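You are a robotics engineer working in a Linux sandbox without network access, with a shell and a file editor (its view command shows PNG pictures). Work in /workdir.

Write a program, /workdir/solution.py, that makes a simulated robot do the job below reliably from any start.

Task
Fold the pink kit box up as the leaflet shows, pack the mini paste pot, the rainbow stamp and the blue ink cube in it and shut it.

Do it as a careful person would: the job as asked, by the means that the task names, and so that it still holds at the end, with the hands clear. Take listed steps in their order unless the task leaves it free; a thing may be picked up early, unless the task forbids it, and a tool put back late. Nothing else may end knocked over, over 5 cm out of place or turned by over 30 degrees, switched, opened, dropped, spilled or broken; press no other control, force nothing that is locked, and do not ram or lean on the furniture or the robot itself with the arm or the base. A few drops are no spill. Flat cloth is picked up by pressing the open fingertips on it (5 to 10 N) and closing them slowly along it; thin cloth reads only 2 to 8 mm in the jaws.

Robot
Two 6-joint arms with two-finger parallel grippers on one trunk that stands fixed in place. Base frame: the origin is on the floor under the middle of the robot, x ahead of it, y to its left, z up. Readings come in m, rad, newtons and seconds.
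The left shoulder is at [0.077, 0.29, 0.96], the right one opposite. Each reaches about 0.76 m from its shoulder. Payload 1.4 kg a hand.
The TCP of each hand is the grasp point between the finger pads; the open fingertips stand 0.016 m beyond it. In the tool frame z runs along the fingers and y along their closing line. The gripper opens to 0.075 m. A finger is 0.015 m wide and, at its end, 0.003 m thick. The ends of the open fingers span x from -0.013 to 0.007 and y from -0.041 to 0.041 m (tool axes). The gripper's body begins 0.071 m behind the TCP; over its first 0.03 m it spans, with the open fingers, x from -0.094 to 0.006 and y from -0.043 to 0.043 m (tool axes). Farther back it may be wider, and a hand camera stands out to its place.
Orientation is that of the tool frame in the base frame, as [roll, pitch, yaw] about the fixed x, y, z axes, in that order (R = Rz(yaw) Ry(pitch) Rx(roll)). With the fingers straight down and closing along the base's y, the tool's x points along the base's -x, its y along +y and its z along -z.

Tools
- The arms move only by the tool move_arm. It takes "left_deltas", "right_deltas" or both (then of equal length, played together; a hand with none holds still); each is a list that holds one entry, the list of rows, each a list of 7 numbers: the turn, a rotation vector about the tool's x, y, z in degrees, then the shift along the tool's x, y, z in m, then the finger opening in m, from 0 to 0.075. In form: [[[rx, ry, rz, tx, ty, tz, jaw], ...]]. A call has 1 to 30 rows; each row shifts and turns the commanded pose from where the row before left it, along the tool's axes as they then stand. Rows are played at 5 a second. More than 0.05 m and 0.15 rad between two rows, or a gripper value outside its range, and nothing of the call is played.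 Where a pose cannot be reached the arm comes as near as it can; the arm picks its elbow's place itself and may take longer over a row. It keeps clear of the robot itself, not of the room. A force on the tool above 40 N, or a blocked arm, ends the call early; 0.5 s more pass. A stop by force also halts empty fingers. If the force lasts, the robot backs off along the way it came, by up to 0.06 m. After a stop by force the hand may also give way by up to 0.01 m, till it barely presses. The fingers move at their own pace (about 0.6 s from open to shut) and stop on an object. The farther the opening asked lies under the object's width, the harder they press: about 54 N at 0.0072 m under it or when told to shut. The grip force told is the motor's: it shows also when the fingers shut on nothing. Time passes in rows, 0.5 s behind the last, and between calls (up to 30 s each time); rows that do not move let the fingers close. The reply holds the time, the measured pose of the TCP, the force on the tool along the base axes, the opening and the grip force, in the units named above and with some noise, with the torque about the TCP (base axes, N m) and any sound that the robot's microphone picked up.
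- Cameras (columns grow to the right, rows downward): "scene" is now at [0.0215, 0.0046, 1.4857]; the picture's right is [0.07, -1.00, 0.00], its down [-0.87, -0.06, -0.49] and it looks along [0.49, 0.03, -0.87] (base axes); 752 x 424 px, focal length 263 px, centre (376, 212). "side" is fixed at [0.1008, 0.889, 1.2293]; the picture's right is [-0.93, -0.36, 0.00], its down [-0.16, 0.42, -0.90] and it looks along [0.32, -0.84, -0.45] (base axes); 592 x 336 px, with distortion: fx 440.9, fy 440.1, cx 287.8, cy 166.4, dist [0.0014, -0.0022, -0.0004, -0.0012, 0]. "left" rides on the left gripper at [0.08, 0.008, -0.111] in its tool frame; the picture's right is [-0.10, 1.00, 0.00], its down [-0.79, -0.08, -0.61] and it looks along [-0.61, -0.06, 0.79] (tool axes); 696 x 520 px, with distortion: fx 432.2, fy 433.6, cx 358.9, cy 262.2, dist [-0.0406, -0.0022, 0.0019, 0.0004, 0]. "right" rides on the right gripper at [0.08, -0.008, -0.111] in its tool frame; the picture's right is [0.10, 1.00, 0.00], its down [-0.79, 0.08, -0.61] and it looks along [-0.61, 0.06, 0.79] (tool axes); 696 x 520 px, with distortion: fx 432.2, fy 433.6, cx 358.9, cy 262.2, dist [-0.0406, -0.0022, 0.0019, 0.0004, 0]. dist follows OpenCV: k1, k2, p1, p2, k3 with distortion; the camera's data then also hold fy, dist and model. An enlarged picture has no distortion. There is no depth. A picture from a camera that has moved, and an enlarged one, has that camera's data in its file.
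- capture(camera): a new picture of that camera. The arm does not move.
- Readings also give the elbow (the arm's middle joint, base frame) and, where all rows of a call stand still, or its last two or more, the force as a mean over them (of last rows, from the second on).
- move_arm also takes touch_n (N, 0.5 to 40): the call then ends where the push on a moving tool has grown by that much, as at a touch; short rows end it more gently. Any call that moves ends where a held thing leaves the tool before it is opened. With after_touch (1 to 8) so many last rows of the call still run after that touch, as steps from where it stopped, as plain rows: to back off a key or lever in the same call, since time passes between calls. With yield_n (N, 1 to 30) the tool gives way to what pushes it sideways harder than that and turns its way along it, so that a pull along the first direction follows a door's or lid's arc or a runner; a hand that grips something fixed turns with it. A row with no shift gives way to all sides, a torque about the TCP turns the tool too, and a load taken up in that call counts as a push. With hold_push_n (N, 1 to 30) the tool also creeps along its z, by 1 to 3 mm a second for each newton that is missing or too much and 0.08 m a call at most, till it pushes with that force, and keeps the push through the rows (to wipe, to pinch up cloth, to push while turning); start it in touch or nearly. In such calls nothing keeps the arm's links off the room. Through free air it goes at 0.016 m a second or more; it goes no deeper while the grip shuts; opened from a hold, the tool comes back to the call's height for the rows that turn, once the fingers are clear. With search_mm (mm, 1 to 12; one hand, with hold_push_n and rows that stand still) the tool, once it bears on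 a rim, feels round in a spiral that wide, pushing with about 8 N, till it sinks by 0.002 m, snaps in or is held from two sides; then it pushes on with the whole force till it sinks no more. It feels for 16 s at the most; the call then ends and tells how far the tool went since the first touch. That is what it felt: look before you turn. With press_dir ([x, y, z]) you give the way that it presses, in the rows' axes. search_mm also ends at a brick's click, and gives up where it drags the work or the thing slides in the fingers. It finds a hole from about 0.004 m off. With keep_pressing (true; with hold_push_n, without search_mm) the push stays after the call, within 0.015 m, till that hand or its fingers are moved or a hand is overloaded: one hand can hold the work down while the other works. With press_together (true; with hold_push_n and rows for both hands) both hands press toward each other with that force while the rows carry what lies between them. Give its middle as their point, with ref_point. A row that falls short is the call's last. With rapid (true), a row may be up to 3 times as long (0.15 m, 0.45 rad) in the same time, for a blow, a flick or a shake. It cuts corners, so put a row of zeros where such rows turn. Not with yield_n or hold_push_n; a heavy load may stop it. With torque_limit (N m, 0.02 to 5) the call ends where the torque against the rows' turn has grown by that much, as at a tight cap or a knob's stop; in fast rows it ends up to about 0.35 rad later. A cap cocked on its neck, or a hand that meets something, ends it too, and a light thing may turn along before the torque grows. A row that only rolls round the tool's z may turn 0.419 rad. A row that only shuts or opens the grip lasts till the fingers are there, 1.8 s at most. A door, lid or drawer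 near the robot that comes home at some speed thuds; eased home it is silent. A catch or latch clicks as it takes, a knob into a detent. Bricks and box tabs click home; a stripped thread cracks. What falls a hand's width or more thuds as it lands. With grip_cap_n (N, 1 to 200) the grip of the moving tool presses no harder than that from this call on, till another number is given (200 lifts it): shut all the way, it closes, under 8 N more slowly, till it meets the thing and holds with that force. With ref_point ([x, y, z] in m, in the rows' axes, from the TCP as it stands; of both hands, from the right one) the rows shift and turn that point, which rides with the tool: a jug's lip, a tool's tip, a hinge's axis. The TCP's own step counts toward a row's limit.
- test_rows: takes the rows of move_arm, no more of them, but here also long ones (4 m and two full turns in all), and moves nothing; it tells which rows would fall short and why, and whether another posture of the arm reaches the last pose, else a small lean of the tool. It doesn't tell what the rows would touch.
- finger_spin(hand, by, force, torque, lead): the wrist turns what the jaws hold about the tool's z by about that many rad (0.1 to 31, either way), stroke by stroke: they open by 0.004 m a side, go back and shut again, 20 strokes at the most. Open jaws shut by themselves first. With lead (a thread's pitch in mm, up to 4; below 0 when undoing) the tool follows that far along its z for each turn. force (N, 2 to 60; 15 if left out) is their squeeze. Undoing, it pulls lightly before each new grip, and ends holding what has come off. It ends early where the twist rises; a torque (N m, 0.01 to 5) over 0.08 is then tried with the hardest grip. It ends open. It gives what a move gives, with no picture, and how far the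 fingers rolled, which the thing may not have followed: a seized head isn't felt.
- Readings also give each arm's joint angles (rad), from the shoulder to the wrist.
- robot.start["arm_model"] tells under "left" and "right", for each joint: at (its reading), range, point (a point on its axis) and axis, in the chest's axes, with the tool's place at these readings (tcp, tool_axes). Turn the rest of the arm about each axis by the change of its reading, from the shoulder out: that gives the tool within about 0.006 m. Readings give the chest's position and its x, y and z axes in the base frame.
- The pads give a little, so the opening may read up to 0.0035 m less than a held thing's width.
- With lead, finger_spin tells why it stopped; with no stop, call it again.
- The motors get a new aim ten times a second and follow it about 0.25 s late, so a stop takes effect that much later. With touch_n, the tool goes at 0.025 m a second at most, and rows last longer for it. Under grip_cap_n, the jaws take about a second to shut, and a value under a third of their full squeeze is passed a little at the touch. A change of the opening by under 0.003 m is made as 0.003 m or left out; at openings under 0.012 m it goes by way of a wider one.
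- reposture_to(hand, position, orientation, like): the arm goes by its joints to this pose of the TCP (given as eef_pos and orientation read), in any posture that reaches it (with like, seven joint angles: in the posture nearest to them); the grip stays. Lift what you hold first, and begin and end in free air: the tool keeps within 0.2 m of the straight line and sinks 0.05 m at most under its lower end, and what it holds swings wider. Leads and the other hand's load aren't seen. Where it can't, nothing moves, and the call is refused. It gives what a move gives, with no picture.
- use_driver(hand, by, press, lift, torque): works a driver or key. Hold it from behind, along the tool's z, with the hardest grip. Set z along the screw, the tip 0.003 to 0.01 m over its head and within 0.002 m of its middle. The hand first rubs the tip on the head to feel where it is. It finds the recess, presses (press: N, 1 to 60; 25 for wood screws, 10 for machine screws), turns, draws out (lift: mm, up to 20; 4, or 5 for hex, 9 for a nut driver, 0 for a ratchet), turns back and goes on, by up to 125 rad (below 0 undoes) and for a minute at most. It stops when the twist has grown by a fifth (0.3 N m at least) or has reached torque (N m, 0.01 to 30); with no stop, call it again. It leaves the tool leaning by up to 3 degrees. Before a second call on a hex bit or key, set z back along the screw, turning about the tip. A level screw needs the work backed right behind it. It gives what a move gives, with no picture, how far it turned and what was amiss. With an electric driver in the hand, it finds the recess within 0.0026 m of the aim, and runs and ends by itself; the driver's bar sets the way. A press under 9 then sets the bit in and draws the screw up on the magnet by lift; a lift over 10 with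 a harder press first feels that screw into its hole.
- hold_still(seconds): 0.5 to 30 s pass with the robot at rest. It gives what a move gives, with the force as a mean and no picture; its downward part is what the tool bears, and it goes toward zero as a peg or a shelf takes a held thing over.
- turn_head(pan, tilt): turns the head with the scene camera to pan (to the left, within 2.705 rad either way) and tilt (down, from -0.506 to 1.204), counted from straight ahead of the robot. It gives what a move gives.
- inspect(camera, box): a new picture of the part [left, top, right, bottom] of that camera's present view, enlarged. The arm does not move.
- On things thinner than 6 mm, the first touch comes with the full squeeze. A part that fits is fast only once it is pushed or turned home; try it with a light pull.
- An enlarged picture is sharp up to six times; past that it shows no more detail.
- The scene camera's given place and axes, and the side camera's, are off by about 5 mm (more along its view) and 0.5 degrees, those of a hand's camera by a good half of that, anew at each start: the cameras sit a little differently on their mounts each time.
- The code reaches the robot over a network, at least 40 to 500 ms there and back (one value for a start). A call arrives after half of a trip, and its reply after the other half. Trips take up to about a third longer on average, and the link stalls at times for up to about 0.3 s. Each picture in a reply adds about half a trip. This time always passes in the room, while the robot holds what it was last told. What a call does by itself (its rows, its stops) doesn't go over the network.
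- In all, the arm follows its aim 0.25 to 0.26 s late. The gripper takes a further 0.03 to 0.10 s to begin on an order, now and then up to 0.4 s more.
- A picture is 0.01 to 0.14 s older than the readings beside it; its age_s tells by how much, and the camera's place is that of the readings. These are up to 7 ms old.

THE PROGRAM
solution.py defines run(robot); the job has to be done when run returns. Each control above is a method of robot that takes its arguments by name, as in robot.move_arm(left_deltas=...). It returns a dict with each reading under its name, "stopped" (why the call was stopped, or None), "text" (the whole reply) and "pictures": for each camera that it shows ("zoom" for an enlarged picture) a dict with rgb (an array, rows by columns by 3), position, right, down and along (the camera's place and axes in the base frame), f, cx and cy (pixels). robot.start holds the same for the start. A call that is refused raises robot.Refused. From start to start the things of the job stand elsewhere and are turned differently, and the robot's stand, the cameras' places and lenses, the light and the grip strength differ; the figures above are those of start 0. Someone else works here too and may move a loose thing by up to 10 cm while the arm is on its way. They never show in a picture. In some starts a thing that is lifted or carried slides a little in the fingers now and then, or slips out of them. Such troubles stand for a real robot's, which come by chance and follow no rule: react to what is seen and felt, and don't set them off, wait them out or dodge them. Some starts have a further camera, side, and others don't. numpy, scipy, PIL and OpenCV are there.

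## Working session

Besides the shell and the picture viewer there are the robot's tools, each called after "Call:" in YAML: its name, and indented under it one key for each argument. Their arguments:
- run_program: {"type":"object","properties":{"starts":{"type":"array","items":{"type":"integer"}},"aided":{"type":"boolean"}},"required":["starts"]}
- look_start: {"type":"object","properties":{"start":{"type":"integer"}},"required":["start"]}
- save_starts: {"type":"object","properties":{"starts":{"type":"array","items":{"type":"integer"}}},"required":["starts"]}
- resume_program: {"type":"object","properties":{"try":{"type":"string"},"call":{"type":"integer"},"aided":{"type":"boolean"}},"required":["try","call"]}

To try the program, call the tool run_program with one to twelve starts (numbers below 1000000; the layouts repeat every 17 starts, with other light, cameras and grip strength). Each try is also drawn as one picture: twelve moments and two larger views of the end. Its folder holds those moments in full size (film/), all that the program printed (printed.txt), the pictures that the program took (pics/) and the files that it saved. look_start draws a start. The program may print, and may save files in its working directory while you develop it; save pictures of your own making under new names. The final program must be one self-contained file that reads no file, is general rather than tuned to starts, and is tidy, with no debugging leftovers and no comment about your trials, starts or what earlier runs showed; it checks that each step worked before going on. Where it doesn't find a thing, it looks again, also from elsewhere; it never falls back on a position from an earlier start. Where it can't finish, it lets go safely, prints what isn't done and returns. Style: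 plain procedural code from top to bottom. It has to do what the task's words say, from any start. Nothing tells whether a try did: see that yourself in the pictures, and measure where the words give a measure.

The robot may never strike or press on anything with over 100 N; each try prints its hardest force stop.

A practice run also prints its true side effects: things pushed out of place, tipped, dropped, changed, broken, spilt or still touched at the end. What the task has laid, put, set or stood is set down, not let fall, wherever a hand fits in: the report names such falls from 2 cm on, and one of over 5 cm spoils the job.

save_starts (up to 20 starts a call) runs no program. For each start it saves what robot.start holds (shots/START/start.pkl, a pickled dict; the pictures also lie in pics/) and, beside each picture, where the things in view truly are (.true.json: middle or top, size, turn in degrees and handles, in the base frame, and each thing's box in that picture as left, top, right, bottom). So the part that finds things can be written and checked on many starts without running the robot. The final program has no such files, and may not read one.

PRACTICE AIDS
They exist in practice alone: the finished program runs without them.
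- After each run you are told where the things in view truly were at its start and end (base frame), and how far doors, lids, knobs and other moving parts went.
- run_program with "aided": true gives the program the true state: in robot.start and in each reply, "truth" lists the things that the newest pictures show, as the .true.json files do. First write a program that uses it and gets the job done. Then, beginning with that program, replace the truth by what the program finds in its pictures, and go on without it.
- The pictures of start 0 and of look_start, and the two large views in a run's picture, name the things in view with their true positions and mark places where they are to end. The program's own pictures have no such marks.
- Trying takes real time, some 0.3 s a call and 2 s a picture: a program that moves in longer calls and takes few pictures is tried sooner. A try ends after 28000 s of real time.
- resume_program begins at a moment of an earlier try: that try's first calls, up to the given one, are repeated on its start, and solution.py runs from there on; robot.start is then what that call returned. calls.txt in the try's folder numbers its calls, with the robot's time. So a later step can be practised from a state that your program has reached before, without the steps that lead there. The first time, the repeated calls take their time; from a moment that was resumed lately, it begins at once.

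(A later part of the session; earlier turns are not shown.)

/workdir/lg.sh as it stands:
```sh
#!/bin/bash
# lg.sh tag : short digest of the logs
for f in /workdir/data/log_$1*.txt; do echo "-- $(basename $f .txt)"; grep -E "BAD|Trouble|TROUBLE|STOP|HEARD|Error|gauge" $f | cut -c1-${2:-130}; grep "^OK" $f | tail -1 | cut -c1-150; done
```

Call:
run_program:
  starts: [34,39,41,42,44,46,48,49,50]
  aided: true

```text
start 34: the program ran to its end; ended at 1184 s after 641 calls; force stops 0; side effects: none; picture: runs/062_start34/film.png
truly, at the start (base frame, m): pink kit box middle [0.322, 0.087, 0.739], turned 34.0 degrees; mini paste pot middle [0.407, -0.169, 0.749], turned -32.0 degrees; pink kit box inside top [0.321, 0.088, 0.74], turned 34.0 degrees; rainbow stamp middle [0.496, -0.224, 0.749], turned 139.0 degrees; blue ink cube middle [0.641, 0.037, 0.748], turned -88.0 degrees; pink kit box left side middle [0.232, 0.028, 0.739], turned to -0.0 degrees (shut 90.0, open 0.0); pink kit box left front ear middle [0.294, -0.065, 0.739], turned to -0.0 degrees (shut 90.0, open 0.0); pink kit box left back ear middle [0.172, 0.12, 0.739], turned to 0.0 degrees (shut 90.0, open 0.0); pink kit box back wall middle [0.261, 0.18, 0.739], turned to -0.0 degrees (shut 90.0, open 0.0); pink kit box inner wall middle [0.414, -0.052, 0.739], turned to 0.0 degrees (shut 90.0, open 0.0); black project board middle [0.367, 0.105, 0.734], turned -44.0 degrees; pink kit box wall top middle [0.399, -0.029, 0.739], turned to 0.0 degrees (shut 90.0, open 0.0); pink kit box front wall middle [0.383, -0.005, 0.739], turned to -0.0 degrees (shut 90.0, open 0.0); pink kit box right side middle [0.411, 0.146, 0.739], turned to -0.0 degrees (shut 90.0, open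 0.0); pink kit box right back ear middle [0.35, 0.238, 0.739], turned to 0.0 degrees (shut 90.0, open 0.0); pink kit box lid middle [0.201, 0.269, 0.739], turned to 0.0 degrees (shut 90.0, open 0.0)
truly, at the end (base frame, m): pink kit box middle [0.379, 0.031, 0.739], turned 5.0 degrees; pink kit box inside top [0.379, 0.032, 0.74], turned 5.0 degrees; rainbow stamp middle [0.345, 0.065, 0.751], turned -175.0 degrees; blue ink cube middle [0.405, 0.068, 0.75], turned -86.0 degrees; shut green tin middle [0.164, 0.624, 0.74], turned -40.0 degrees; pink kit box wall top middle [0.387, -0.051, 0.791], turned to 87.3 degrees (shut 90.0, open 0.0); pink kit box left front ear middle [0.335, -0.055, 0.765], turned to 89.6 degrees (shut 90.0, open 0.0); pink kit box front wall middle [0.387, -0.053, 0.765], turned to 89.5 degrees (shut 90.0, open 0.0); pink kit box inner wall middle [0.386, -0.048, 0.766], turned to 91.9 degrees (shut 90.0, open 0.0); pink kit box lid flap middle [0.386, -0.045, 0.763], turned to 85.6 degrees (shut 90.0, open 0.0); shut orange tin middle [0.082, 0.636, 0.74], turned -65.0 degrees; pink kit box right front ear middle [0.438, -0.046, 0.765], turned to 89.6 degrees (shut 90.0, open 0.0); pink kit box left side middle [0.299, 0.024, 0.765], turned to 90.0 degrees (shut 90.0, open 0.0); pink kit box left lid wing middle [0.303, 0.027, 0.767], turned to 93.0 degrees (shut 90.0, open 0.0); pink kit box lid middle [0.379, 0.037, 0.788], turned to 94.3 degrees (shut 90.0, open 0.0); pink kit box left back ear middle [0.319, 0.109, 0.765], turned to 89.5 degrees (shut 90.0, open 0.0)
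truly, parts that move: pink kit box left side turns from 90 (shut) to 0 (open) degrees: -0 at the start, -0 to 143.3 on the way, 90 at the end; pink kit box left front ear turns from 90 (shut) to 0 (open) degrees: -0 at the start, -6.4 to 157.7 on the way, 89.6 at the end; pink kit box left back ear turns from 90 (shut) to 0 (open) degrees: 0 at the start, -6.5 to 150.1 on the way, 89.5 at the end; pink kit box back wall turns from 90 (shut) to 0 (open) degrees: -0 at the start, -0.4 to 90.5 on the way, 87.8 at the end; pink kit box inner wall turns from 90 (shut) to 0 (open) degrees: 0 at the start, 0 to 107.8 on the way, 91.9 at the end; pink kit box wall top turns from 90 (shut) to 0 (open) degrees: 0 at the start, 0 to 102.9 on the way, 87.3 at the end; pink kit box front wall turns from 90 (shut) to 0 (open) degrees: -0 at the start, -0 to 90.8 on the way, 89.5 at the end; pink kit box right side turns from 90 (shut) to 0 (open) degrees: -0 at the start, -0 to 144.8 on the way, 89.5 at the end

start 39: the program ran to its end; ended at 1291 s after 700 calls; force stops 0; side effects: none; picture: runs/062_start39/film.png
truly, at the start (base frame, m): pink kit box middle [0.432, 0.108, 0.739], turned 0.0 degrees; mini paste pot middle [0.266, -0.178, 0.749], turned -130.0 degrees; pink kit box inside top [0.432, 0.11, 0.74], turned 0.0 degrees; rainbow stamp middle [0.534, -0.234, 0.749], turned 17.0 degrees; blue ink cube middle [0.327, -0.089, 0.748], turned 0.0 degrees; pink kit box left side middle [0.325, 0.108, 0.739], turned to -0.0 degrees (shut 90.0, open 0.0); pink kit box left back ear middle [0.324, 0.218, 0.739], turned to 0.0 degrees (shut 90.0, open 0.0); pink kit box left front ear middle [0.325, -0.004, 0.739], turned to -0.0 degrees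 (shut 90.0, open 0.0); pink kit box inner wall middle [0.432, -0.059, 0.739], turned to -0.0 degrees (shut 90.0, open 0.0); black project board middle [0.437, 0.12, 0.734], turned -90.0 degrees; pink kit box wall top middle [0.432, -0.031, 0.739], turned to -0.0 degrees (shut 90.0, open 0.0); pink kit box back wall middle [0.431, 0.219, 0.739], turned to -0.0 degrees (shut 90.0, open 0.0); pink kit box front wall middle [0.432, -0.002, 0.739], turned to -0.0 degrees (shut 90.0, open 0.0); pink kit box left lid wing middle [0.332, 0.329, 0.739], turned to 0.0 degrees (shut 90.0, open 0.0); pink kit box right side middle [0.539, 0.109, 0.739], turned to -0.0 degrees (shut 90.0, open 0.0); pink kit box right front ear middle [0.539, -0.002, 0.739], turned to -0.0 degrees (shut 90.0, open 0.0)
truly, at the end (base frame, m): pink kit box middle [0.38, 0.029, 0.739], turned 6.0 degrees; mini paste pot middle [0.351, -0.004, 0.754], turned 142.0 degrees; pink kit box inside top [0.38, 0.03, 0.74], turned 6.0 degrees; rainbow stamp middle [0.415, 0.002, 0.751], turned 6.0 degrees; blue ink cube middle [0.345, 0.062, 0.75], turned 81.0 degrees; pink kit box wall top middle [0.388, -0.053, 0.791], turned to 87.2 degrees (shut 90.0, open 0.0); pink kit box left front ear middle [0.336, -0.058, 0.765], turned to 89.6 degrees (shut 90.0, open 0.0); pink kit box front wall middle [0.388, -0.055, 0.765], turned to 89.5 degrees (shut 90.0, open 0.0); pink kit box inner wall middle [0.388, -0.05, 0.766], turned to 92.0 degrees (shut 90.0, open 0.0); pink kit box lid flap middle [0.387, -0.047, 0.763], turned to 85.6 degrees (shut 90.0, open 0.0); pink kit box right front ear middle [0.44, -0.048, 0.765], turned to 89.6 degrees (shut 90.0, open 0.0); red ribbon reel middle [0.55, -0.37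, 0.739], turned -90.0 degrees; pink kit box left side middle [0.299, 0.021, 0.765], turned to 90.1 degrees (shut 90.0, open 0.0); pink kit box left lid wing middle [0.304, 0.024, 0.767], turned to 93.0 degrees (shut 90.0, open 0.0); pink kit box lid middle [0.379, 0.035, 0.788], turned to 94.3 degrees (shut 90.0, open 0.0); pink kit box left back ear middle [0.319, 0.106, 0.765], turned to 90.5 degrees (shut 90.0, open 0.0)
truly, parts that move: pink kit box left side turns from 90 (shut) to 0 (open) degrees: -0 at the start, -0 to 144.2 on the way, 90.1 at the end; pink kit box left back ear turns from 90 (shut) to 0 (open) degrees: 0 at the start, -7.7 to 172 on the way, 90.5 at the end; pink kit box left front ear turns from 90 (shut) to 0 (open) degrees: -0 at the start, -7.3 to 159.5 on the way, 89.6 at the end; pink kit box inner wall turns from 90 (shut) to 0 (open) degrees: -0 at the start, -0 to 107.9 on the way, 92 at the end; pink kit box wall top turns from 90 (shut) to 0 (open) degrees: -0 at the start, -0 to 99.3 on the way, 87.2 at the end; pink kit box back wall turns from 90 (shut) to 0 (open) degrees: -0 at the start, -9.3 to 90.6 on the way, 90.6 at the end; pink kit box front wall turns from 90 (shut) to 0 (open) degrees: -0 at the start, -0 to 90.8 on the way, 89.5 at the end; pink kit box left lid wing turns from 90 (shut) to 0 (open) degrees: 0 at the start, -1.2 to 160.2 on the way, 93 at the end

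start 41: the program ran to its end; ended at 1333 s after 613 calls; force stops 0; side effects: none; picture: runs/062_start41/film.png
truly, at the start (base frame, m): pink kit box middle [0.363, 0.152, 0.739], turned -4.0 degrees; mini paste pot middle [0.282, -0.278, 0.752], turned -75.0 degrees; pink kit box inside top [0.363, 0.153, 0.74], turned -4.0 degrees; rainbow stamp middle [0.345, -0.205, 0.749], turned 107.0 degrees; blue ink cube middle [0.22, -0.165, 0.745], turned -40.0 degrees; pink kit box front wall middle [0.356, 0.042, 0.739], turned to -0.0 degrees (shut 90.0, open 0.0); pink kit box wall top middle [0.354, 0.013, 0.739], turned to 0.0 degrees (shut 90.0, open 0.0); black project board middle [0.385, 0.106, 0.734], turned -89.0 degrees; pink kit box left front ear middle [0.249, 0.048, 0.739], turned to -0.0 degrees (shut 90.0, open 0.0); pink kit box left side middle [0.257, 0.16, 0.739], turned to -0.0 degrees (shut 90.0, open 0.0); pink kit box inner wall middle [0.352, -0.015, 0.739], turned to 0.0 degrees (shut 90.0, open 0.0); pink kit box right front ear middle [0.462, 0.033, 0.739], turned to -0.0 degrees (shut 90.0, open 0.0); pink kit box right side middle [0.47, 0.145, 0.739], turned to -0.0 degrees (shut 90.0, open 0.0); pink kit box back wall middle [0.371, 0.263, 0.739], turned to -0.0 degrees (shut 90.0, open 0.0); pink kit box left back ear middle [0.265, 0.269, 0.739], turned to 0.0 degrees (shut 90.0, open 0.0); red ribbon reel middle [0.5, -0.37, 0.739], turned -90.0 degrees
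truly, at the end (base frame, m): pink kit box middle [0.383, 0.025, 0.739], turned 5.0 degrees; mini paste pot middle [0.349, -0.007, 0.754], turned -162.0 degrees; pink kit box inside top [0.383, 0.026, 0.74], turned 5.0 degrees; rainbow stamp middle [0.343, 0.055, 0.751], turned -175.0 degrees; blue ink cube middle [0.419, -0.001, 0.75], turned 50.0 degrees; pink kit box wall top middle [0.39, -0.057, 0.791], turned to 86.6 degrees (shut 90.0, open 0.0); pink kit box left front ear middle [0.339, -0.062, 0.765], turned to 89.6 degrees (shut 90.0, open 0.0); pink kit box front wall middle [0.391, -0.059, 0.765], turned to 89.5 degrees (shut 90.0, open 0.0); pink kit box inner wall middle [0.39, -0.054, 0.766], turned to 92.5 degrees (shut 90.0, open 0.0); pink kit box lid flap middle [0.39, -0.051, 0.763], turned to 85.8 degrees (shut 90.0, open 0.0); red ribbon reel middle [0.5, -0.37, 0.739], turned -90.0 degrees; pink kit box right front ear middle [0.442, -0.052, 0.765], turned to 89.6 degrees (shut 90.0, open 0.0); pink kit box left side middle [0.302, 0.018, 0.765], turned to 89.6 degrees (shut 90.0, open 0.0); pink kit box left lid wing middle [0.306, 0.021, 0.767], turned to 92.3 degrees (shut 90.0, open 0.0); pink kit box lid middle [0.382, 0.03, 0.788], turned to 94.2 degrees (shut 90.0, open 0.0); shut purple tin middle [0.5, 0.63, 0.74], turned -78.0 degrees
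truly, parts that move: pink kit box front wall turns from 90 (shut) to 0 (open) degrees: -0 at the start, -0.1 to 90.7 on the way, 89.5 at the end; pink kit box wall top turns from 90 (shut) to 0 (open) degrees: 0 at the start, 0 to 98.6 on the way, 86.6 at the end; pink kit box left front ear turns from 90 (shut) to 0 (open) degrees: -0 at the start, -6.7 to 154.5 on the way, 89.6 at the end; pink kit box left side turns from 90 (shut) to 0 (open) degrees: -0 at the start, -4.4 to 143.9 on the way, 89.6 at the end; pink kit box inner wall turns from 90 (shut) to 0 (open) degrees: 0 at the start, 0 to 104.4 on the way, 92.5 at the end; pink kit box right front ear turns from 90 (shut) to 0 (open) degrees: -0 at the start, -6.8 to 147.2 on the way, 89.6 at the end; pink kit box right side turns from 90 (shut) to 0 (open) degrees: -0 at the start, -0 to 144.2 on the way, 89.5 at the end; pink kit box back wall turns from 90 (shut) to 0 (open) degrees: -0 at the start, -27.3 to 90.5 on the way, 90.5 at the end

start 42: the program ran to its end; ended at 1338 s after 755 calls; force stops 0; side effects: none; picture: runs/062_start42/film.png
truly, at the start (base frame, m): pink kit box middle [0.353, 0.126, 0.739], turned 2.0 degrees; mini paste pot middle [0.311, -0.266, 0.752], turned -171.0 degrees; pink kit box inside top [0.353, 0.127, 0.74], turned 2.0 degrees; rainbow stamp middle [0.412, -0.153, 0.749], turned 85.0 degrees; blue ink cube middle [0.52, -0.101, 0.748], turned -49.0 degrees; pink kit box left side middle [0.246, 0.122, 0.739], turned to -0.0 degrees (shut 90.0, open 0.0); pink kit box left front ear middle [0.25, 0.011, 0.739], turned to -0.0 degrees (shut 90.0, open 0.0); pink kit box front wall middle [0.357, 0.015, 0.739], turned to -0.0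 degrees (shut 90.0, open 0.0); pink kit box wall top middle [0.357, -0.013, 0.739], turned to -0.0 degrees (shut 90.0, open 0.0); black project board middle [0.38, 0.102, 0.734], turned -89.0 degrees; pink kit box inner wall middle [0.358, -0.041, 0.739], turned to 0.0 degrees (shut 90.0, open 0.0); pink kit box left back ear middle [0.243, 0.232, 0.739], turned to 0.0 degrees (shut 90.0, open 0.0); pink kit box back wall middle [0.35, 0.236, 0.739], turned to -0.0 degrees (shut 90.0, open 0.0); pink kit box right side middle [0.46, 0.129, 0.739], turned to -0.0 degrees (shut 90.0, open 0.0); pink kit box right front ear middle [0.463, 0.017, 0.739], turned to -0.0 degrees (shut 90.0, open 0.0); pink kit box right back ear middle [0.457, 0.239, 0.739], turned to 0.0 degrees (shut 90.0, open 0.0)
truly, at the end (base frame, m): pink kit box middle [0.381, 0.03, 0.739], turned 5.0 degrees; mini paste pot middle [0.345, 0.064, 0.754], turned 103.0 degrees; pink kit box inside top [0.38, 0.031, 0.74], turned 5.0 degrees; rainbow stamp middle [0.351, 0.001, 0.751], turned 5.0 degrees; blue ink cube middle [0.421, 0.007, 0.75], turned 95.0 degrees; pink kit box wall top middle [0.388, -0.052, 0.791], turned to 86.3 degrees (shut 90.0, open 0.0); pink kit box left front ear middle [0.337, -0.057, 0.765], turned to 89.6 degrees (shut 90.0, open 0.0); pink kit box front wall middle [0.388, -0.054, 0.765], turned to 89.5 degrees (shut 90.0, open 0.0); pink kit box inner wall middle [0.388, -0.049, 0.766], turned to 92.9 degrees (shut 90.0, open 0.0); pink kit box lid flap middle [0.388, -0.046, 0.763], turned to 86.2 degrees (shut 90.0, open 0.0); red ribbon reel middle [0.5, -0.37, 0.739], turned -90.0 degrees; pink kit box right front ear middle [0.44, -0.047, 0.765], turned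 to 89.6 degrees (shut 90.0, open 0.0); pink kit box left side middle [0.3, 0.023, 0.765], turned to 89.7 degrees (shut 90.0, open 0.0); pink kit box left lid wing middle [0.304, 0.025, 0.767], turned to 93.3 degrees (shut 90.0, open 0.0); pink kit box lid middle [0.38, 0.035, 0.788], turned to 93.8 degrees (shut 90.0, open 0.0); white ribbon reel middle [0.552, -0.432, 0.739], turned -90.0 degrees
truly, parts that move: pink kit box left side turns from 90 (shut) to 0 (open) degrees: -0 at the start, -4 to 144.1 on the way, 89.7 at the end; pink kit box left front ear turns from 90 (shut) to 0 (open) degrees: -0 at the start, -7.2 to 157.8 on the way, 89.6 at the end; pink kit box front wall turns from 90 (shut) to 0 (open) degrees: -0 at the start, -0 to 90.6 on the way, 89.5 at the end; pink kit box wall top turns from 90 (shut) to 0 (open) degrees: -0 at the start, -0 to 102.6 on the way, 86.3 at the end; pink kit box inner wall turns from 90 (shut) to 0 (open) degrees: 0 at the start, 0 to 108.3 on the way, 92.9 at the end; pink kit box left back ear turns from 90 (shut) to 0 (open) degrees: 0 at the start, -7.5 to 150.5 on the way, 90 at the end; pink kit box back wall turns from 90 (shut) to 0 (open) degrees: -0 at the start, -6.1 to 90.5 on the way, 90.5 at the end; pink kit box right side turns from 90 (shut) to 0 (open) degrees: -0 at the start, -0 to 143.9 on the way, 89.5 at the end

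start 44: the program ran to its end; ended at 1279 s after 651 calls; force stops 0; side effects: none; picture: runs/062_start44/film.png
truly, at the start (base frame, m): pink kit box middle [0.334, 0.187, 0.739], turned 41.0 degrees; mini paste pot middle [0.543, 0.072, 0.752], turned 113.0 degrees; pink kit box inside top [0.333, 0.188, 0.74], turned 41.0 degrees; rainbow stamp middle [0.428, -0.127, 0.748], turned -180.0 degrees; blue ink cube middle [0.587, -0.085, 0.748], turned 172.0 degrees; black project board middle [0.388, 0.151, 0.734], turned -45.0 degrees; pink kit box right side middle [0.415, 0.257, 0.739], turned to -0.0 degrees (shut 90.0, open 0.0); pink kit box back wall middle [0.261, 0.271, 0.739], turned to -0.0 degrees (shut 90.0, open 0.0); pink kit box left side middle [0.253, 0.117, 0.739], turned to -0.0 degrees (shut 90.0, open 0.0); pink kit box front wall middle [0.406, 0.104, 0.739], turned to -0.0 degrees (shut 90.0, open 0.0); pink kit box right back ear middle [0.343, 0.34, 0.739], turned to 0.0 degrees (shut 90.0, open 0.0); pink kit box wall top middle [0.425, 0.082, 0.739], turned to 0.0 degrees (shut 90.0, open 0.0); pink kit box right front ear middle [0.487, 0.173, 0.739], turned to -0.0 degrees (shut 90.0, open 0.0); pink kit box left back ear middle [0.181, 0.201, 0.739], turned to 0.0 degrees (shut 90.0, open 0.0); pink kit box left front ear middle [0.326, 0.033, 0.739], turned to -0.0 degrees (shut 90.0, open 0.0); pink kit box inner wall middle [0.443, 0.061, 0.739], turned to 0.0 degrees (shut 90.0, open 0.0)
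truly, at the end (base frame, m): pink kit box middle [0.384, 0.028, 0.739], turned 6.0 degrees; mini paste pot middle [0.347, -0.009, 0.754], turned 74.0 degrees; pink kit box inside top [0.384, 0.029, 0.74], turned 6.0 degrees; rainbow stamp middle [0.338, 0.058, 0.751], turned -174.0 degrees; blue ink cube middle [0.416, 0.006, 0.75], turned -83.0 degrees; pink kit box wall top middle [0.393, -0.054, 0.791], turned to 85.6 degrees (shut 90.0, open 0.0); pink kit box left front ear middle [0.341, -0.059, 0.765], turned to 89.6 degrees (shut 90.0, open 0.0); pink kit box front wall middle [0.393, -0.056, 0.765], turned to 89.5 degrees (shut 90.0, open 0.0); pink kit box inner wall middle [0.392, -0.051, 0.766], turned to 93.6 degrees (shut 90.0, open 0.0); shut purple tin middle [0.085, 0.622, 0.74], turned -33.0 degrees; pink kit box lid flap middle [0.392, -0.048, 0.763], turned to 86.0 degrees (shut 90.0, open 0.0); pink kit box right front ear middle [0.444, -0.049, 0.765], turned to 89.6 degrees (shut 90.0, open 0.0); shut green tin middle [0.164, 0.694, 0.74], turned -40.0 degrees; pink kit box left side middle [0.304, 0.02, 0.765], turned to 89.5 degrees (shut 90.0, open 0.0); pink kit box left lid wing middle [0.308, 0.023, 0.767], turned to 92.8 degrees (shut 90.0, open 0.0); pink kit box lid middle [0.384, 0.033, 0.788], turned to 94.0 degrees (shut 90.0, open 0.0)
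truly, parts that move: pink kit box right side turns from 90 (shut) to 0 (open) degrees: -0 at the start, -0 to 144.6 on the way, 89.5 at the end; pink kit box back wall turns from 90 (shut) to 0 (open) degrees: -0 at the start, -9.2 to 90.5 on the way, 90.5 at the end; pink kit box left side turns from 90 (shut) to 0 (open) degrees: -0 at the start, -0 to 144 on the way, 89.5 at the end; pink kit box front wall turns from 90 (shut) to 0 (open) degrees: -0 at the start, -0 to 90.7 on the way, 89.5 at the end; pink kit box right back ear turns from 90 (shut) to 0 (open) degrees: 0 at the start, -8.4 to 157.3 on the way, 90 at the end; pink kit box wall top turns from 90 (shut) to 0 (open) degrees: 0 at the start, 0 to 96.6 on the way, 85.6 at the end; pink kit box right front ear turns from 90 (shut) to 0 (open) degrees: -0 at the start, -7.3 to 147.5 on the way, 89.6 at the end; pink kit box left back ear turns from 90 (shut) to 0 (open) degrees: 0 at the start, -7.3 to 152.4 on the way, 90 at the end

start 46: the program ran to its end; ended at 1373 s after 742 calls; force stops 0; side effects: none; picture: runs/062_start46/film.png
truly, at the start (base frame, m): pink kit box middle [0.413, 0.103, 0.739], turned 1.0 degrees; mini paste pot middle [0.65, -0.176, 0.748], turned -10.0 degrees; pink kit box inside top [0.413, 0.104, 0.74], turned 1.0 degrees; rainbow stamp middle [0.574, -0.135, 0.749], turned 14.0 degrees; blue ink cube middle [0.323, -0.214, 0.748], turned -120.0 degrees; pink kit box left side middle [0.306, 0.1, 0.739], turned to -0.0 degrees (shut 90.0, open 0.0); pink kit box left back ear middle [0.303, 0.21, 0.739], turned to 0.0 degrees (shut 90.0, open 0.0); pink kit box left front ear middle [0.309, -0.011, 0.739], turned to -0.0 degrees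 (shut 90.0, open 0.0); pink kit box back wall middle [0.41, 0.214, 0.739], turned to -0.0 degrees (shut 90.0, open 0.0); pink kit box front wall middle [0.415, -0.008, 0.739], turned to -0.0 degrees (shut 90.0, open 0.0); pink kit box inner wall middle [0.417, -0.064, 0.739], turned to 0.0 degrees (shut 90.0, open 0.0); black project board middle [0.471, 0.091, 0.734], turned -89.0 degrees; pink kit box wall top middle [0.416, -0.036, 0.739], turned to -0.0 degrees (shut 90.0, open 0.0); pink kit box right side middle [0.52, 0.106, 0.739], turned to -0.0 degrees (shut 90.0, open 0.0); pink kit box left lid wing middle [0.309, 0.322, 0.739], turned to 0.0 degrees (shut 90.0, open 0.0); pink kit box right back ear middle [0.517, 0.215, 0.739], turned to 0.0 degrees (shut 90.0, open 0.0)
truly, at the end (base frame, m): pink kit box middle [0.38, 0.031, 0.739], turned 5.0 degrees; mini paste pot middle [0.416, 0.008, 0.754], turned -5.0 degrees; pink kit box inside top [0.38, 0.033, 0.74], turned 5.0 degrees; rainbow stamp middle [0.34, 0.064, 0.751], turned 5.0 degrees; blue ink cube middle [0.352, 0.001, 0.75], turned -86.0 degrees; pink kit box wall top middle [0.387, -0.051, 0.791], turned to 86.9 degrees (shut 90.0, open 0.0); pink kit box left front ear middle [0.335, -0.055, 0.765], turned to 89.6 degrees (shut 90.0, open 0.0); pink kit box front wall middle [0.387, -0.053, 0.765], turned to 89.5 degrees (shut 90.0, open 0.0); pink kit box inner wall middle [0.387, -0.048, 0.766], turned to 92.3 degrees (shut 90.0, open 0.0); pink kit box lid flap middle [0.386, -0.045, 0.763], turned to 86.0 degrees (shut 90.0, open 0.0); pink kit box right front ear middle [0.439, -0.046, 0.765], turned to 89.6 degrees (shut 90.0, open 0.0); pink kit box left side middle [0.299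, 0.024, 0.765], turned to 89.6 degrees (shut 90.0, open 0.0); pink kit box left lid wing middle [0.304, 0.027, 0.767], turned to 93.4 degrees (shut 90.0, open 0.0); pink kit box lid middle [0.379, 0.036, 0.788], turned to 93.9 degrees (shut 90.0, open 0.0); pink kit box left back ear middle [0.319, 0.109, 0.765], turned to 89.5 degrees (shut 90.0, open 0.0); pink kit box back wall middle [0.372, 0.116, 0.765], turned to 88.2 degrees (shut 90.0, open 0.0)
truly, parts that move: pink kit box left side turns from 90 (shut) to 0 (open) degrees: -0 at the start, -0 to 143.6 on the way, 89.6 at the end; pink kit box left back ear turns from 90 (shut) to 0 (open) degrees: 0 at the start, -6.6 to 153.9 on the way, 89.5 at the end; pink kit box left front ear turns from 90 (shut) to 0 (open) degrees: -0 at the start, -6.4 to 162.9 on the way, 89.6 at the end; pink kit box back wall turns from 90 (shut) to 0 (open) degrees: -0 at the start, -0.1 to 90.5 on the way, 88.2 at the end; pink kit box front wall turns from 90 (shut) to 0 (open) degrees: -0 at the start, -0 to 90.8 on the way, 89.5 at the end; pink kit box inner wall turns from 90 (shut) to 0 (open) degrees: 0 at the start, 0 to 106.4 on the way, 92.3 at the end; pink kit box wall top turns from 90 (shut) to 0 (open) degrees: -0 at the start, -0 to 101.4 on the way, 86.9 at the end; pink kit box right side turns from 90 (shut) to 0 (open) degrees: -0 at the start, -0 to 144 on the way, 89.5 at the end

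start 48: the program ran to its end; ended at 1438 s after 663 calls; force stops 0; side effects: none; picture: runs/062_start48/film.png
truly, at the start (base frame, m): pink kit box middle [0.305, 0.149, 0.739], turned 47.0 degrees; mini paste pot middle [0.38, -0.117, 0.752], turned 37.0 degrees; pink kit box inside top [0.304, 0.15, 0.74], turned 47.0 degrees; rainbow stamp middle [0.571, -0.079, 0.749], turned -131.0 degrees; blue ink cube middle [0.611, 0.099, 0.746], turned 66.0 degrees; pink kit box right side middle [0.378, 0.228, 0.739], turned to -0.0 degrees (shut 90.0, open 0.0); black project board middle [0.3, 0.161, 0.734], turned -43.0 degrees; pink kit box right front ear middle [0.459, 0.151, 0.739], turned to -0.0 degrees (shut 90.0, open 0.0); pink kit box front wall middle [0.386, 0.074, 0.739], turned to -0.0 degrees (shut 90.0, open 0.0); pink kit box left front ear middle [0.313, -0.005, 0.739], turned to -0.0 degrees (shut 90.0, open 0.0); pink kit box wall top middle [0.407, 0.054, 0.739], turned to -0.0 degrees (shut 90.0, open 0.0); pink kit box right back ear middle [0.298, 0.303, 0.739], turned to 0.0 degrees (shut 90.0, open 0.0); pink kit box back wall middle [0.224, 0.225, 0.739], turned to -0.0 degrees (shut 90.0, open 0.0); pink kit box inner wall middle [0.427, 0.035, 0.739], turned to 0.0 degrees (shut 90.0, open 0.0); pink kit box left side middle [0.232, 0.071, 0.739], turned to -0.0 degrees (shut 90.0, open 0.0); pink kit box lid middle [0.146, 0.298, 0.739], turned to 0.0 degrees (shut 90.0, open 0.0)
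truly, at the end (base frame, m): pink kit box middle [0.382, 0.027, 0.739], turned 4.0 degrees; mini paste pot middle [0.341, 0.06, 0.754], turned -95.0 degrees; pink kit box inside top [0.382, 0.028, 0.74], turned 4.0 degrees; rainbow stamp middle [0.346, -0.005, 0.751], turned -175.0 degrees; blue ink cube middle [0.422, 0.002, 0.75], turned 95.0 degrees; pink kit box wall top middle [0.388, -0.056, 0.791], turned to 84.0 degrees (shut 90.0, open 0.0); pink kit box left front ear middle [0.337, -0.06, 0.765], turned to 89.6 degrees (shut 90.0, open 0.0); pink kit box front wall middle [0.389, -0.058, 0.765], turned to 89.5 degrees (shut 90.0, open 0.0); pink kit box inner wall middle [0.388, -0.053, 0.766], turned to 95.2 degrees (shut 90.0, open 0.0); pink kit box lid flap middle [0.388, -0.05, 0.763], turned to 86.2 degrees (shut 90.0, open 0.0); box leaflet middle [0.55, 0.417, 0.863], turned -54.0 degrees; pink kit box right front ear middle [0.44, -0.052, 0.765], turned to 89.6 degrees (shut 90.0, open 0.0); black project board middle [0.3, 0.161, 0.734], turned -43.0 degrees; pink kit box left side middle [0.301, 0.02, 0.765], turned to 89.5 degrees (shut 90.0, open 0.0); pink kit box left lid wing middle [0.305, 0.023, 0.767], turned to 92.2 degrees (shut 90.0, open 0.0); pink kit box lid middle [0.382, 0.032, 0.788], turned to 93.8 degrees (shut 90.0, open 0.0)
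truly, parts that move: pink kit box right side turns from 90 (shut) to 0 (open) degrees: -0 at the start, -0 to 144.1 on the way, 89.5 at the end; pink kit box right front ear turns from 90 (shut) to 0 (open) degrees: -0 at the start, -6.7 to 149.2 on the way, 89.6 at the end; pink kit box front wall turns from 90 (shut) to 0 (open) degrees: -0 at the start, -0 to 90.8 on the way, 89.5 at the end; pink kit box left front ear turns from 90 (shut) to 0 (open) degrees: -0 at the start, -6.4 to 159.3 on the way, 89.6 at the end; pink kit box wall top turns from 90 (shut) to 0 (open) degrees: -0 at the start, -0 to 92.1 on the way, 84 at the end; pink kit box right back ear turns from 90 (shut) to 0 (open) degrees: 0 at the start, -7.7 to 169.6 on the way, 97.9 at the end; pink kit box back wall turns from 90 (shut) to 0 (open) degrees: -0 at the start, -4.2 to 90.5 on the way, 90.3 at the end; pink kit box inner wall turns from 90 (shut) to 0 (open) degrees: 0 at the start, 0 to 107.2 on the way, 95.2 at the end

start 49: the program ran to its end; ended at 1256 s after 671 calls; force stops 0; side effects: none; picture: runs/062_start49/film.png
truly, at the start (base frame, m): pink kit box middle [0.423, 0.161, 0.739], turned -2.0 degrees; mini paste pot middle [0.526, -0.204, 0.752], turned -79.0 degrees; pink kit box inside top [0.423, 0.162, 0.74], turned -2.0 degrees; rainbow stamp middle [0.582, -0.141, 0.747], turned 49.0 degrees; blue ink cube middle [0.287, -0.193, 0.748], turned -24.0 degrees; pink kit box left front ear middle [0.311, 0.054, 0.739], turned to -0.0 degrees (shut 90.0, open 0.0); pink kit box left side middle [0.316, 0.166, 0.739], turned to -0.0 degrees (shut 90.0, open 0.0); pink kit box front wall middle [0.418, 0.05, 0.739], turned to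 -0.0 degrees (shut 90.0, open 0.0); pink kit box wall top middle [0.417, 0.022, 0.739], turned to -0.0 degrees (shut 90.0, open 0.0); pink kit box inner wall middle [0.415, -0.006, 0.739], turned to -0.0 degrees (shut 90.0, open 0.0); black project board middle [0.428, 0.172, 0.734], turned -92.0 degrees; pink kit box left back ear middle [0.321, 0.275, 0.739], turned to 0.0 degrees (shut 90.0, open 0.0); pink kit box right front ear middle [0.525, 0.045, 0.739], turned to -0.0 degrees (shut 90.0, open 0.0); pink kit box back wall middle [0.427, 0.272, 0.739], turned to -0.0 degrees (shut 90.0, open 0.0); pink kit box right side middle [0.53, 0.156, 0.739], turned to -0.0 degrees (shut 90.0, open 0.0); pink kit box right back ear middle [0.534, 0.266, 0.739], turned to 0.0 degrees (shut 90.0, open 0.0)
truly, at the end (base frame, m): pink kit box middle [0.382, 0.03, 0.739], turned 5.0 degrees; mini paste pot middle [0.348, -0.005, 0.754], turned -162.0 degrees; pink kit box inside top [0.382, 0.031, 0.74], turned 5.0 degrees; rainbow stamp middle [0.637, -0.225, 0.741], turned 35.0 degrees; blue ink cube middle [0.287, -0.193, 0.748], turned -24.0 degrees; pink kit box lid flap middle [0.359, 0.303, 0.858], turned to 61.1 degrees (shut 90.0, open 0.0); pink kit box left lid wing middle [0.29, 0.22, 0.817], turned to 92.8 degrees (shut 90.0, open 0.0); pink kit box lid middle [0.365, 0.233, 0.797], turned to 7.5 degrees (shut 90.0, open 0.0); pink kit box wall top middle [0.389, -0.053, 0.791], turned to 89.1 degrees (shut 90.0, open 0.0); pink kit box left front ear middle [0.338, -0.057, 0.765], turned to 89.6 degrees (shut 90.0, open 0.0); pink kit box right lid wing middle [0.442, 0.233, 0.817], turned to 92.8 degrees (shut 90.0, open 0.0); pink kit box front wall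 middle [0.389, -0.055, 0.765], turned to 89.5 degrees (shut 90.0, open 0.0); pink kit box inner wall middle [0.389, -0.05, 0.765], turned to 90.1 degrees (shut 90.0, open 0.0); pink kit box right front ear middle [0.441, -0.048, 0.765], turned to 89.6 degrees (shut 90.0, open 0.0); red ribbon reel middle [0.55, -0.37, 0.739], turned -90.0 degrees; pink kit box left side middle [0.302, 0.023, 0.765], turned to 90.1 degrees (shut 90.0, open 0.0)
truly, parts that move: pink kit box left front ear turns from 90 (shut) to 0 (open) degrees: -0 at the start, -7 to 156.2 on the way, 89.6 at the end; pink kit box left side turns from 90 (shut) to 0 (open) degrees: -0 at the start, -0 to 144 on the way, 90.1 at the end; pink kit box front wall turns from 90 (shut) to 0 (open) degrees: -0 at the start, -0 to 90.6 on the way, 89.5 at the end; pink kit box wall top turns from 90 (shut) to 0 (open) degrees: -0 at the start, -0 to 101.7 on the way, 89.1 at the end; pink kit box inner wall turns from 90 (shut) to 0 (open) degrees: -0 at the start, -0 to 102 on the way, 90.1 at the end; pink kit box left back ear turns from 90 (shut) to 0 (open) degrees: 0 at the start, -7.3 to 147.5 on the way, 85.9 at the end; pink kit box right front ear turns from 90 (shut) to 0 (open) degrees: -0 at the start, -7.3 to 148.4 on the way, 89.6 at the end; pink kit box back wall turns from 90 (shut) to 0 (open) degrees: -0 at the start, -10.7 to 22.2 on the way, 21.5 at the end

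start 50: the program ran to its end; ended at 1155 s after 435 calls; force stops 0; side effects: kit paste was dropped, not set down; mini paste pot was let fall 8 cm into its place; picture: runs/062_start50/film.png
truly, at the start (base frame, m): pink kit box middle [0.348, 0.092, 0.739], turned 44.0 degrees; mini paste pot middle [0.38, -0.145, 0.752], turned 137.0 degrees; pink kit box inside top [0.347, 0.093, 0.74], turned 44.0 degrees; rainbow stamp middle [0.579, 0.051, 0.749], turned 80.0 degrees; blue ink cube middle [0.633, -0.044, 0.748], turned -134.0 degrees; pink kit box left front ear middle [0.348, -0.062, 0.739], turned to -0.0 degrees (shut 90.0, open 0.0); pink kit box left side middle [0.27, 0.018, 0.739], turned to -0.0 degrees (shut 90.0, open 0.0); pink kit box back wall middle [0.271, 0.172, 0.739], turned to -0.0 degrees (shut 90.0, open 0.0); pink kit box front wall middle [0.424, 0.012, 0.739], turned to -0.0 degrees (shut 90.0, open 0.0); pink kit box wall top middle [0.444, -0.008, 0.739], turned to -0.0 degrees (shut 90.0, open 0.0); pink kit box right back ear middle [0.349, 0.246, 0.739], turned to 0.0 degrees (shut 90.0, open 0.0); pink kit box inner wall middle [0.463, -0.028, 0.739], turned to -0.0 degrees (shut 90.0, open 0.0); black project board middle [0.344, 0.104, 0.734], turned -46.0 degrees; pink kit box lid middle [0.197, 0.25, 0.739], turned to 0.0 degrees (shut 90.0, open 0.0); pink kit box left back ear middle [0.195, 0.098, 0.739], turned to 0.0 degrees (shut 90.0, open 0.0); pink kit box right side middle [0.425, 0.166, 0.739], turned to -0.0 degrees (shut 90.0, open 0.0)
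truly, at the end (base frame, m): pink kit box middle [0.348, 0.092, 0.739], turned 44.0 degrees; mini paste pot middle [0.431, -0.176, 0.752], turned -27.0 degrees; pink kit box inside top [0.347, 0.093, 0.74], turned 44.0 degrees; rainbow stamp middle [0.579, 0.051, 0.749], turned 80.0 degrees; blue ink cube middle [0.633, -0.044, 0.748], turned -134.0 degrees; pink kit box right lid wing middle [0.265, 0.32, 0.739], turned to 0.0 degrees (shut 90.0, open 0.0); pink kit box lid flap middle [0.126, 0.324, 0.739], turned to 0.0 degrees (shut 90.0, open 0.0); shut purple tin middle [0.085, 0.552, 0.74], turned -33.0 degrees; pink kit box lid middle [0.197, 0.25, 0.739], turned to 0.0 degrees (shut 90.0, open 0.0); shut green tin middle [0.164, 0.624, 0.74], turned -40.0 degrees; pink kit box right back ear middle [0.349, 0.246, 0.739], turned to 0.0 degrees (shut 90.0, open 0.0); pink kit box left front ear middle [0.348, -0.062, 0.739], turned to -0.0 degrees (shut 90.0, open 0.0); shut orange tin middle [0.082, 0.636, 0.74], turned -65.0 degrees; pink kit box back wall middle [0.271, 0.172, 0.739], turned to -0.0 degrees (shut 90.0, open 0.0); pink kit box left lid wing middle [0.124, 0.184, 0.739], turned to 0.0 degrees (shut 90.0, open 0.0); pink kit box inner wall middle [0.463, -0.028, 0.739], turned to -0.0 degrees (shut 90.0, open 0.0)
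truly, parts that move: pink kit box left front ear turns from 90 (shut) to 0 (open) degrees: -0 at the start, -0 to -0 on the way, -0 at the end; pink kit box left side turns from 90 (shut) to 0 (open) degrees: -0 at the start, -0 to -0 on the way, -0 at the end; pink kit box back wall turns from 90 (shut) to 0 (open) degrees: -0 at the start, -0 to -0 on the way, -0 at the end; pink kit box front wall turns from 90 (shut) to 0 (open) degrees: -0 at the start, -0 to -0 on the way, -0 at the end; pink kit box wall top turns from 90 (shut) to 0 (open) degrees: -0 at the start, -0 to -0 on the way, -0 at the end; pink kit box right back ear turns from 90 (shut) to 0 (open) degrees: 0 at the start, 0 to 0 on the way, 0 at the end; pink kit box inner wall turns from 90 (shut) to 0 (open) degrees: -0 at the start, -0 to -0 on the way, -0 at the end; pink kit box lid turns from 90 (shut) to 0 (open) degrees: 0 at the start, 0 to 0 on the way, 0 at the end
```

```bash
cd /workdir; ./lg.sh h | cut -c1-200 | grep -v "^LOOK" | head -80; echo; tail -32 data/log_h15.txt | cut -c1-200; echo; head -60 data/log_h16.txt | tail -38 | cut -c1-200
```

```text
-- log_h0
gauge [-1.3  0.2 -0.4] board [-2.3  1.6  0. ] 0.29 [-0.2  0.2  0.4  0.7  0.  -1.2] [ 0.4  0.4 -0.1 -0.5  1.8  0.7]
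HEARD 354 heard: click, click
OK shut the lid 641 fw=90 wt=90 iw=90 bw=82 l=95 flap=92 ls=90 lfe=90 lbe=86 llw=95 rs=90 rfe=90 rbe=97 rlw=94 1328s
-- log_h10
gauge [-1.6 -0.1  0.6] board [-2.2  1.3  0. ] -0.57 [-0.2 -0.   0.2 -0.6 -2.1  5.8] [-0.4 -0.1  0.3 -6.5 -0.4 -2.2]
STOP 389 stopped in row 1 (right hand): the held thing left the tool; the commanded pose is now the measured one
HEARD 399 heard: click, click
OK shut the lid 651 fw=90 wt=90 iw=90 bw=88 l=91 flap=95 ls=90 lfe=90 lbe=83 llw=84 rs=90 rfe=90 rbe=89 rlw=86 1427s
-- log_h12
gauge [-1.2  0.2 -1.5] board [-2.3 -6.7 -0. ] 0.44 [-0.3  0.1  0.1  1.9 -1.   0.9] [-0.1  0.6 -0.1 -0.1 -0.5  0.1]
Trouble: the rainbow stamp is nowhere to be seen
Trouble: the rainbow stamp is nowhere to be seen
Trouble: the rainbow stamp is nowhere to be seen
Trouble: the inner wall has not rolled over
HEARD 469 heard: click, click
OK shut the lid 742 fw=90 wt=90 iw=90 bw=87 l=91 flap=90 ls=90 lfe=90 lbe=80 llw=83 rs=90 rfe=90 rbe=96 rlw=95 1558s
-- log_h14
gauge [-0.7  0.2 -0.6] board [-1.2  2.   0. ] 0.08 [ 0.2  0.6 -0.1  1.7  0.3  1. ] [ 0.1  0.3  0.3 -0.2 -0.5  2.4]
Trouble: the hands find no way to fold the left front ear
HEARD 382 heard: click, click
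STOP 605 stopped in row 3 (left hand): the held thing left the tool; the commanded pose is now the measured one
OK shut the lid 663 fw=90 wt=90 iw=90 bw=87 l=92 flap=69 ls=90 lfe=90 lbe=80 llw=95 rs=90 rfe=90 rbe=84 rlw=95 1529s
-- log_h15
gauge [-2.2  0.1 -0.6] board [-1.7 -6.9  0. ] -0.16 [ 0.  -0.1  0.4  1.7 -1.3 -0.1] [-0.4  0.2  0.2 -2.2 -0.6  4.2]
Trouble: the rainbow stamp is nowhere to be seen
Trouble: the rainbow stamp is nowhere to be seen
Trouble: the rainbow stamp is nowhere to be seen
HEARD 443 heard: click, click
Trouble: no hand finds a way to move the rainbow stamp
Trouble: no hand finds a way to move the rainbow stamp
Trouble: no hand finds a way to move the rainbow stamp
Trouble: no hand finds a way to move the rainbow stamp
Trouble: no hand finds a way to move the rainbow stamp
Trouble: no hand finds a way to move the rainbow stamp
Trouble: no hand finds a way to move the rainbow stamp
Trouble: no hand finds a way to move the rainbow stamp
Trouble: no hand finds a way to move the rainbow stamp
Trouble: no hand finds a way to move the rainbow stamp
Trouble: no hand finds a way to move the rainbow stamp
Trouble: no hand finds a way to move the rainbow stamp
Trouble: no hand finds a way to move the rainbow stamp
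Trouble: no hand finds a way to move the rainbow stamp
Trouble: no hand finds a way to move the rainbow stamp
Trouble: could not pack the pot, the stamp and the cube
OK fold the flap 602 fw=90 wt=90 iw=90 bw=20 l=9 flap=72 ls=90 lfe=90 lbe=86 llw=94 rs=90 rfe=90 rbe=100 rlw=95 1357s
-- log_h16
gauge [ 2.6 -0.5  1.4] board [-2.1  2.1  0. ] -0.15 [ 0.7 -0.   0.2 -0.2  3.8 -3. ] [ 1.3 -0.5 -0.  -3.7 -1.2  5.8]
HEARD 72 heard: thud
STOP 72 stopped in row 6 (right hand): the held thing left the tool; the commanded pose is now the measured one
STOP 73 stopped in row 1 (right hand): the held thing left the tool; the commanded pose is now the measured one
Trouble: the mini paste pot is not in the grip
Trouble: the mini paste pot is nowhere to be seen
Trouble: the mini paste pot is nowhere to be seen
Trouble: the mini paste pot is nowhere to be seen
Trouble: the mini paste pot is nowhere to be seen
Trouble: the mini paste pot is nowhere to be seen
Trouble: the mini paste pot is nowhere to be seen
Trouble: the mini paste pot is nowhere to be seen
Trouble: the mini paste pot is nowhere to be seen
Trouble: the mini paste pot is nowhere to be seen
Trouble: the mini paste pot is nowhere to be seen
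Trouble: the mini paste pot is nowhere to be seen
Trouble: the mini paste pot is nowhere to be seen
Trouble: the mini paste pot is nowhere to be seen
Trouble: could not give both sides their first bend
OK calibrated 59  199s
-- log_h5
gauge [-1.4 -1.1 -1.4] board [-2.8 -6.2  0. ] 0.39 [ 0.2 -0.4  0.1 -0.5  0.8  1.7] [-0.3  0.4 -0.1  1.7 -1.4 -0. ]
HEARD 382 heard: click, click
OK shut the lid 700 fw=90 wt=90 iw=90 bw=86 l=93 flap=88 ls=90 lfe=90 lbe=96 llw=88 rs=90 rfe=90 rbe=100 rlw=95 1445s
-- log_h7
gauge [-1.7 -0.7 -0.3] board [-2.4 -5.9  0. ] 0.42 [-0.1 -0.4  0.8 -1.6 -0.5  0.3] [-0.7  0.4 -0.1 -2.5 -1.8  0.3]
Trouble: the left hand cannot reach so far
HEARD 379 heard: click, click
OK shut the lid 613 fw=90 wt=90 iw=90 bw=86 l=92 flap=88 ls=90 lfe=90 lbe=80 llw=83 rs=90 rfe=90 rbe=81 rlw=95 1441s
-- log_h8
gauge [-2.5 -1.  -1.9] board [-1.8 -6.3 -0. ] 0.42 [-0.2  0.3  0.1  2.7 -2.6 -5. ] [-0.2  0.2  0.1  2.4 -0.1 -1.2]
STOP 398 stopped in row 1 (right hand): the held thing left the tool; the commanded pose is now the measured one
STOP 399 stopped in row 1 (right hand): the held thing left the tool; the commanded pose is now the measured one

LOOK 650 lr  B 2/0.2>2/0.2 
== pack the pot, the stamp and the cube
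Trouble: no hand finds a way to move the rainbow stamp
go pack set_aside
LOOK 653 lr  B 2/0.2>1/0.2 
== pack the pot, the stamp and the cube
Trouble: no hand finds a way to move the rainbow stamp
go pack set_aside
LOOK 656 lr  B 1/0.2>1/0.2 
== pack the pot, the stamp and the cube
Trouble: no hand finds a way to move the rainbow stamp
go pack set_aside
LOOK 659 lr  B 1/0.2>2/0.1 
== pack the pot, the stamp and the cube
Trouble: no hand finds a way to move the rainbow stamp
go pack set_aside
LOOK 662 lr  B 2/0.1>2/0.1 
== pack the pot, the stamp and the cube
Trouble: no hand finds a way to move the rainbow stamp
go pack set_aside
LOOK 665 lr  B 2/0.1>2/0.2 
== pack the pot, the stamp and the cube
Trouble: no hand finds a way to move the rainbow stamp
go pack set_aside
LOOK 668 lr  B 2/0.2>2/0.1 
== pack the pot, the stamp and the cube
Trouble: no hand finds a way to move the rainbow stamp
go pack set_aside
LOOK 671 lr  B 2/0.1>0/0.1 
Trouble: could not pack the pot, the stamp and the cube
ensure
Not done: pack the pot, the stamp and the cube; shut the lid

board 0.682
LOOK 58 lr  B 0/0.0>0/0.0 
gauge [ 2.6 -0.5  1.4] board [-2.1  2.1  0. ] -0.15 [ 0.7 -0.   0.2 -0.2  3.8 -3. ] [ 1.3 -0.5 -0.  -3.7 -1.2  5.8]
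OK calibrated 59  199s
== give both sides their first bend
move mini paste pot right 0.436 0.0 [ 0.47 -0.23]
LOOK 63 r  B 0/0.0>0/0.0 
  grip 71 0 -1 0 g39.3 
HEARD 72 heard: thud
STOP 72 stopped in row 6 (right hand): the held thing left the tool; the commanded pose is now the measured one
STOP 73 stopped in row 1 (right hand): the held thing left the tool; the commanded pose is now the measured one
Trouble: the mini paste pot is not in the grip
go start_sides cleared set_aside shift_thing check_grip
LOOK 80 lr  B 0/0.0>0/0.0 iw 0>1(12) llw 0>4(0) pot 60? BAD
== give both sides their first bend
look right 0.19
LOOK 83 r  B 0/0.0>0/0.1 pot 60? 
look right 0.14
LOOK 86 r  B 0/0.1>0/0.0 fw -1>3(-0) iw 2>-6(-0) pot 60? 
look right 0.66
LOOK 89 r  B 0/0.0>0/0.0 fw 3>3(-0) iw -6>-6(-0) pot 60? 
look right 0.13
LOOK 92 r  B 0/0.0>0/0.0 pot 60? 
look right 0.17
LOOK 95 r  B 0/0.0>0/0.0 pot 60? 
look left 0.63
LOOK 99 l  B 0/0.1>0/0.0 pot 60? 
look left 0.98
LOOK 102 l  B 0/0.0>0/0.1 pot 60? 
Trouble: the mini paste pot is nowhere to be seen
go find_missing
LOOK 106 lr  B 0/0.1>0/0.0 iw 7>1(6) llw 2>3(0) pot 60? 
== give both sides their first bend
look right 0.33
LOOK 109 r  B 0/0.0>1/0.0 iw 1>-5(-0) pot 60? 
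look right 0.21
LOOK 112 r  B 1/0.0>0/0.0 pot 60? 
look right 0.98
```

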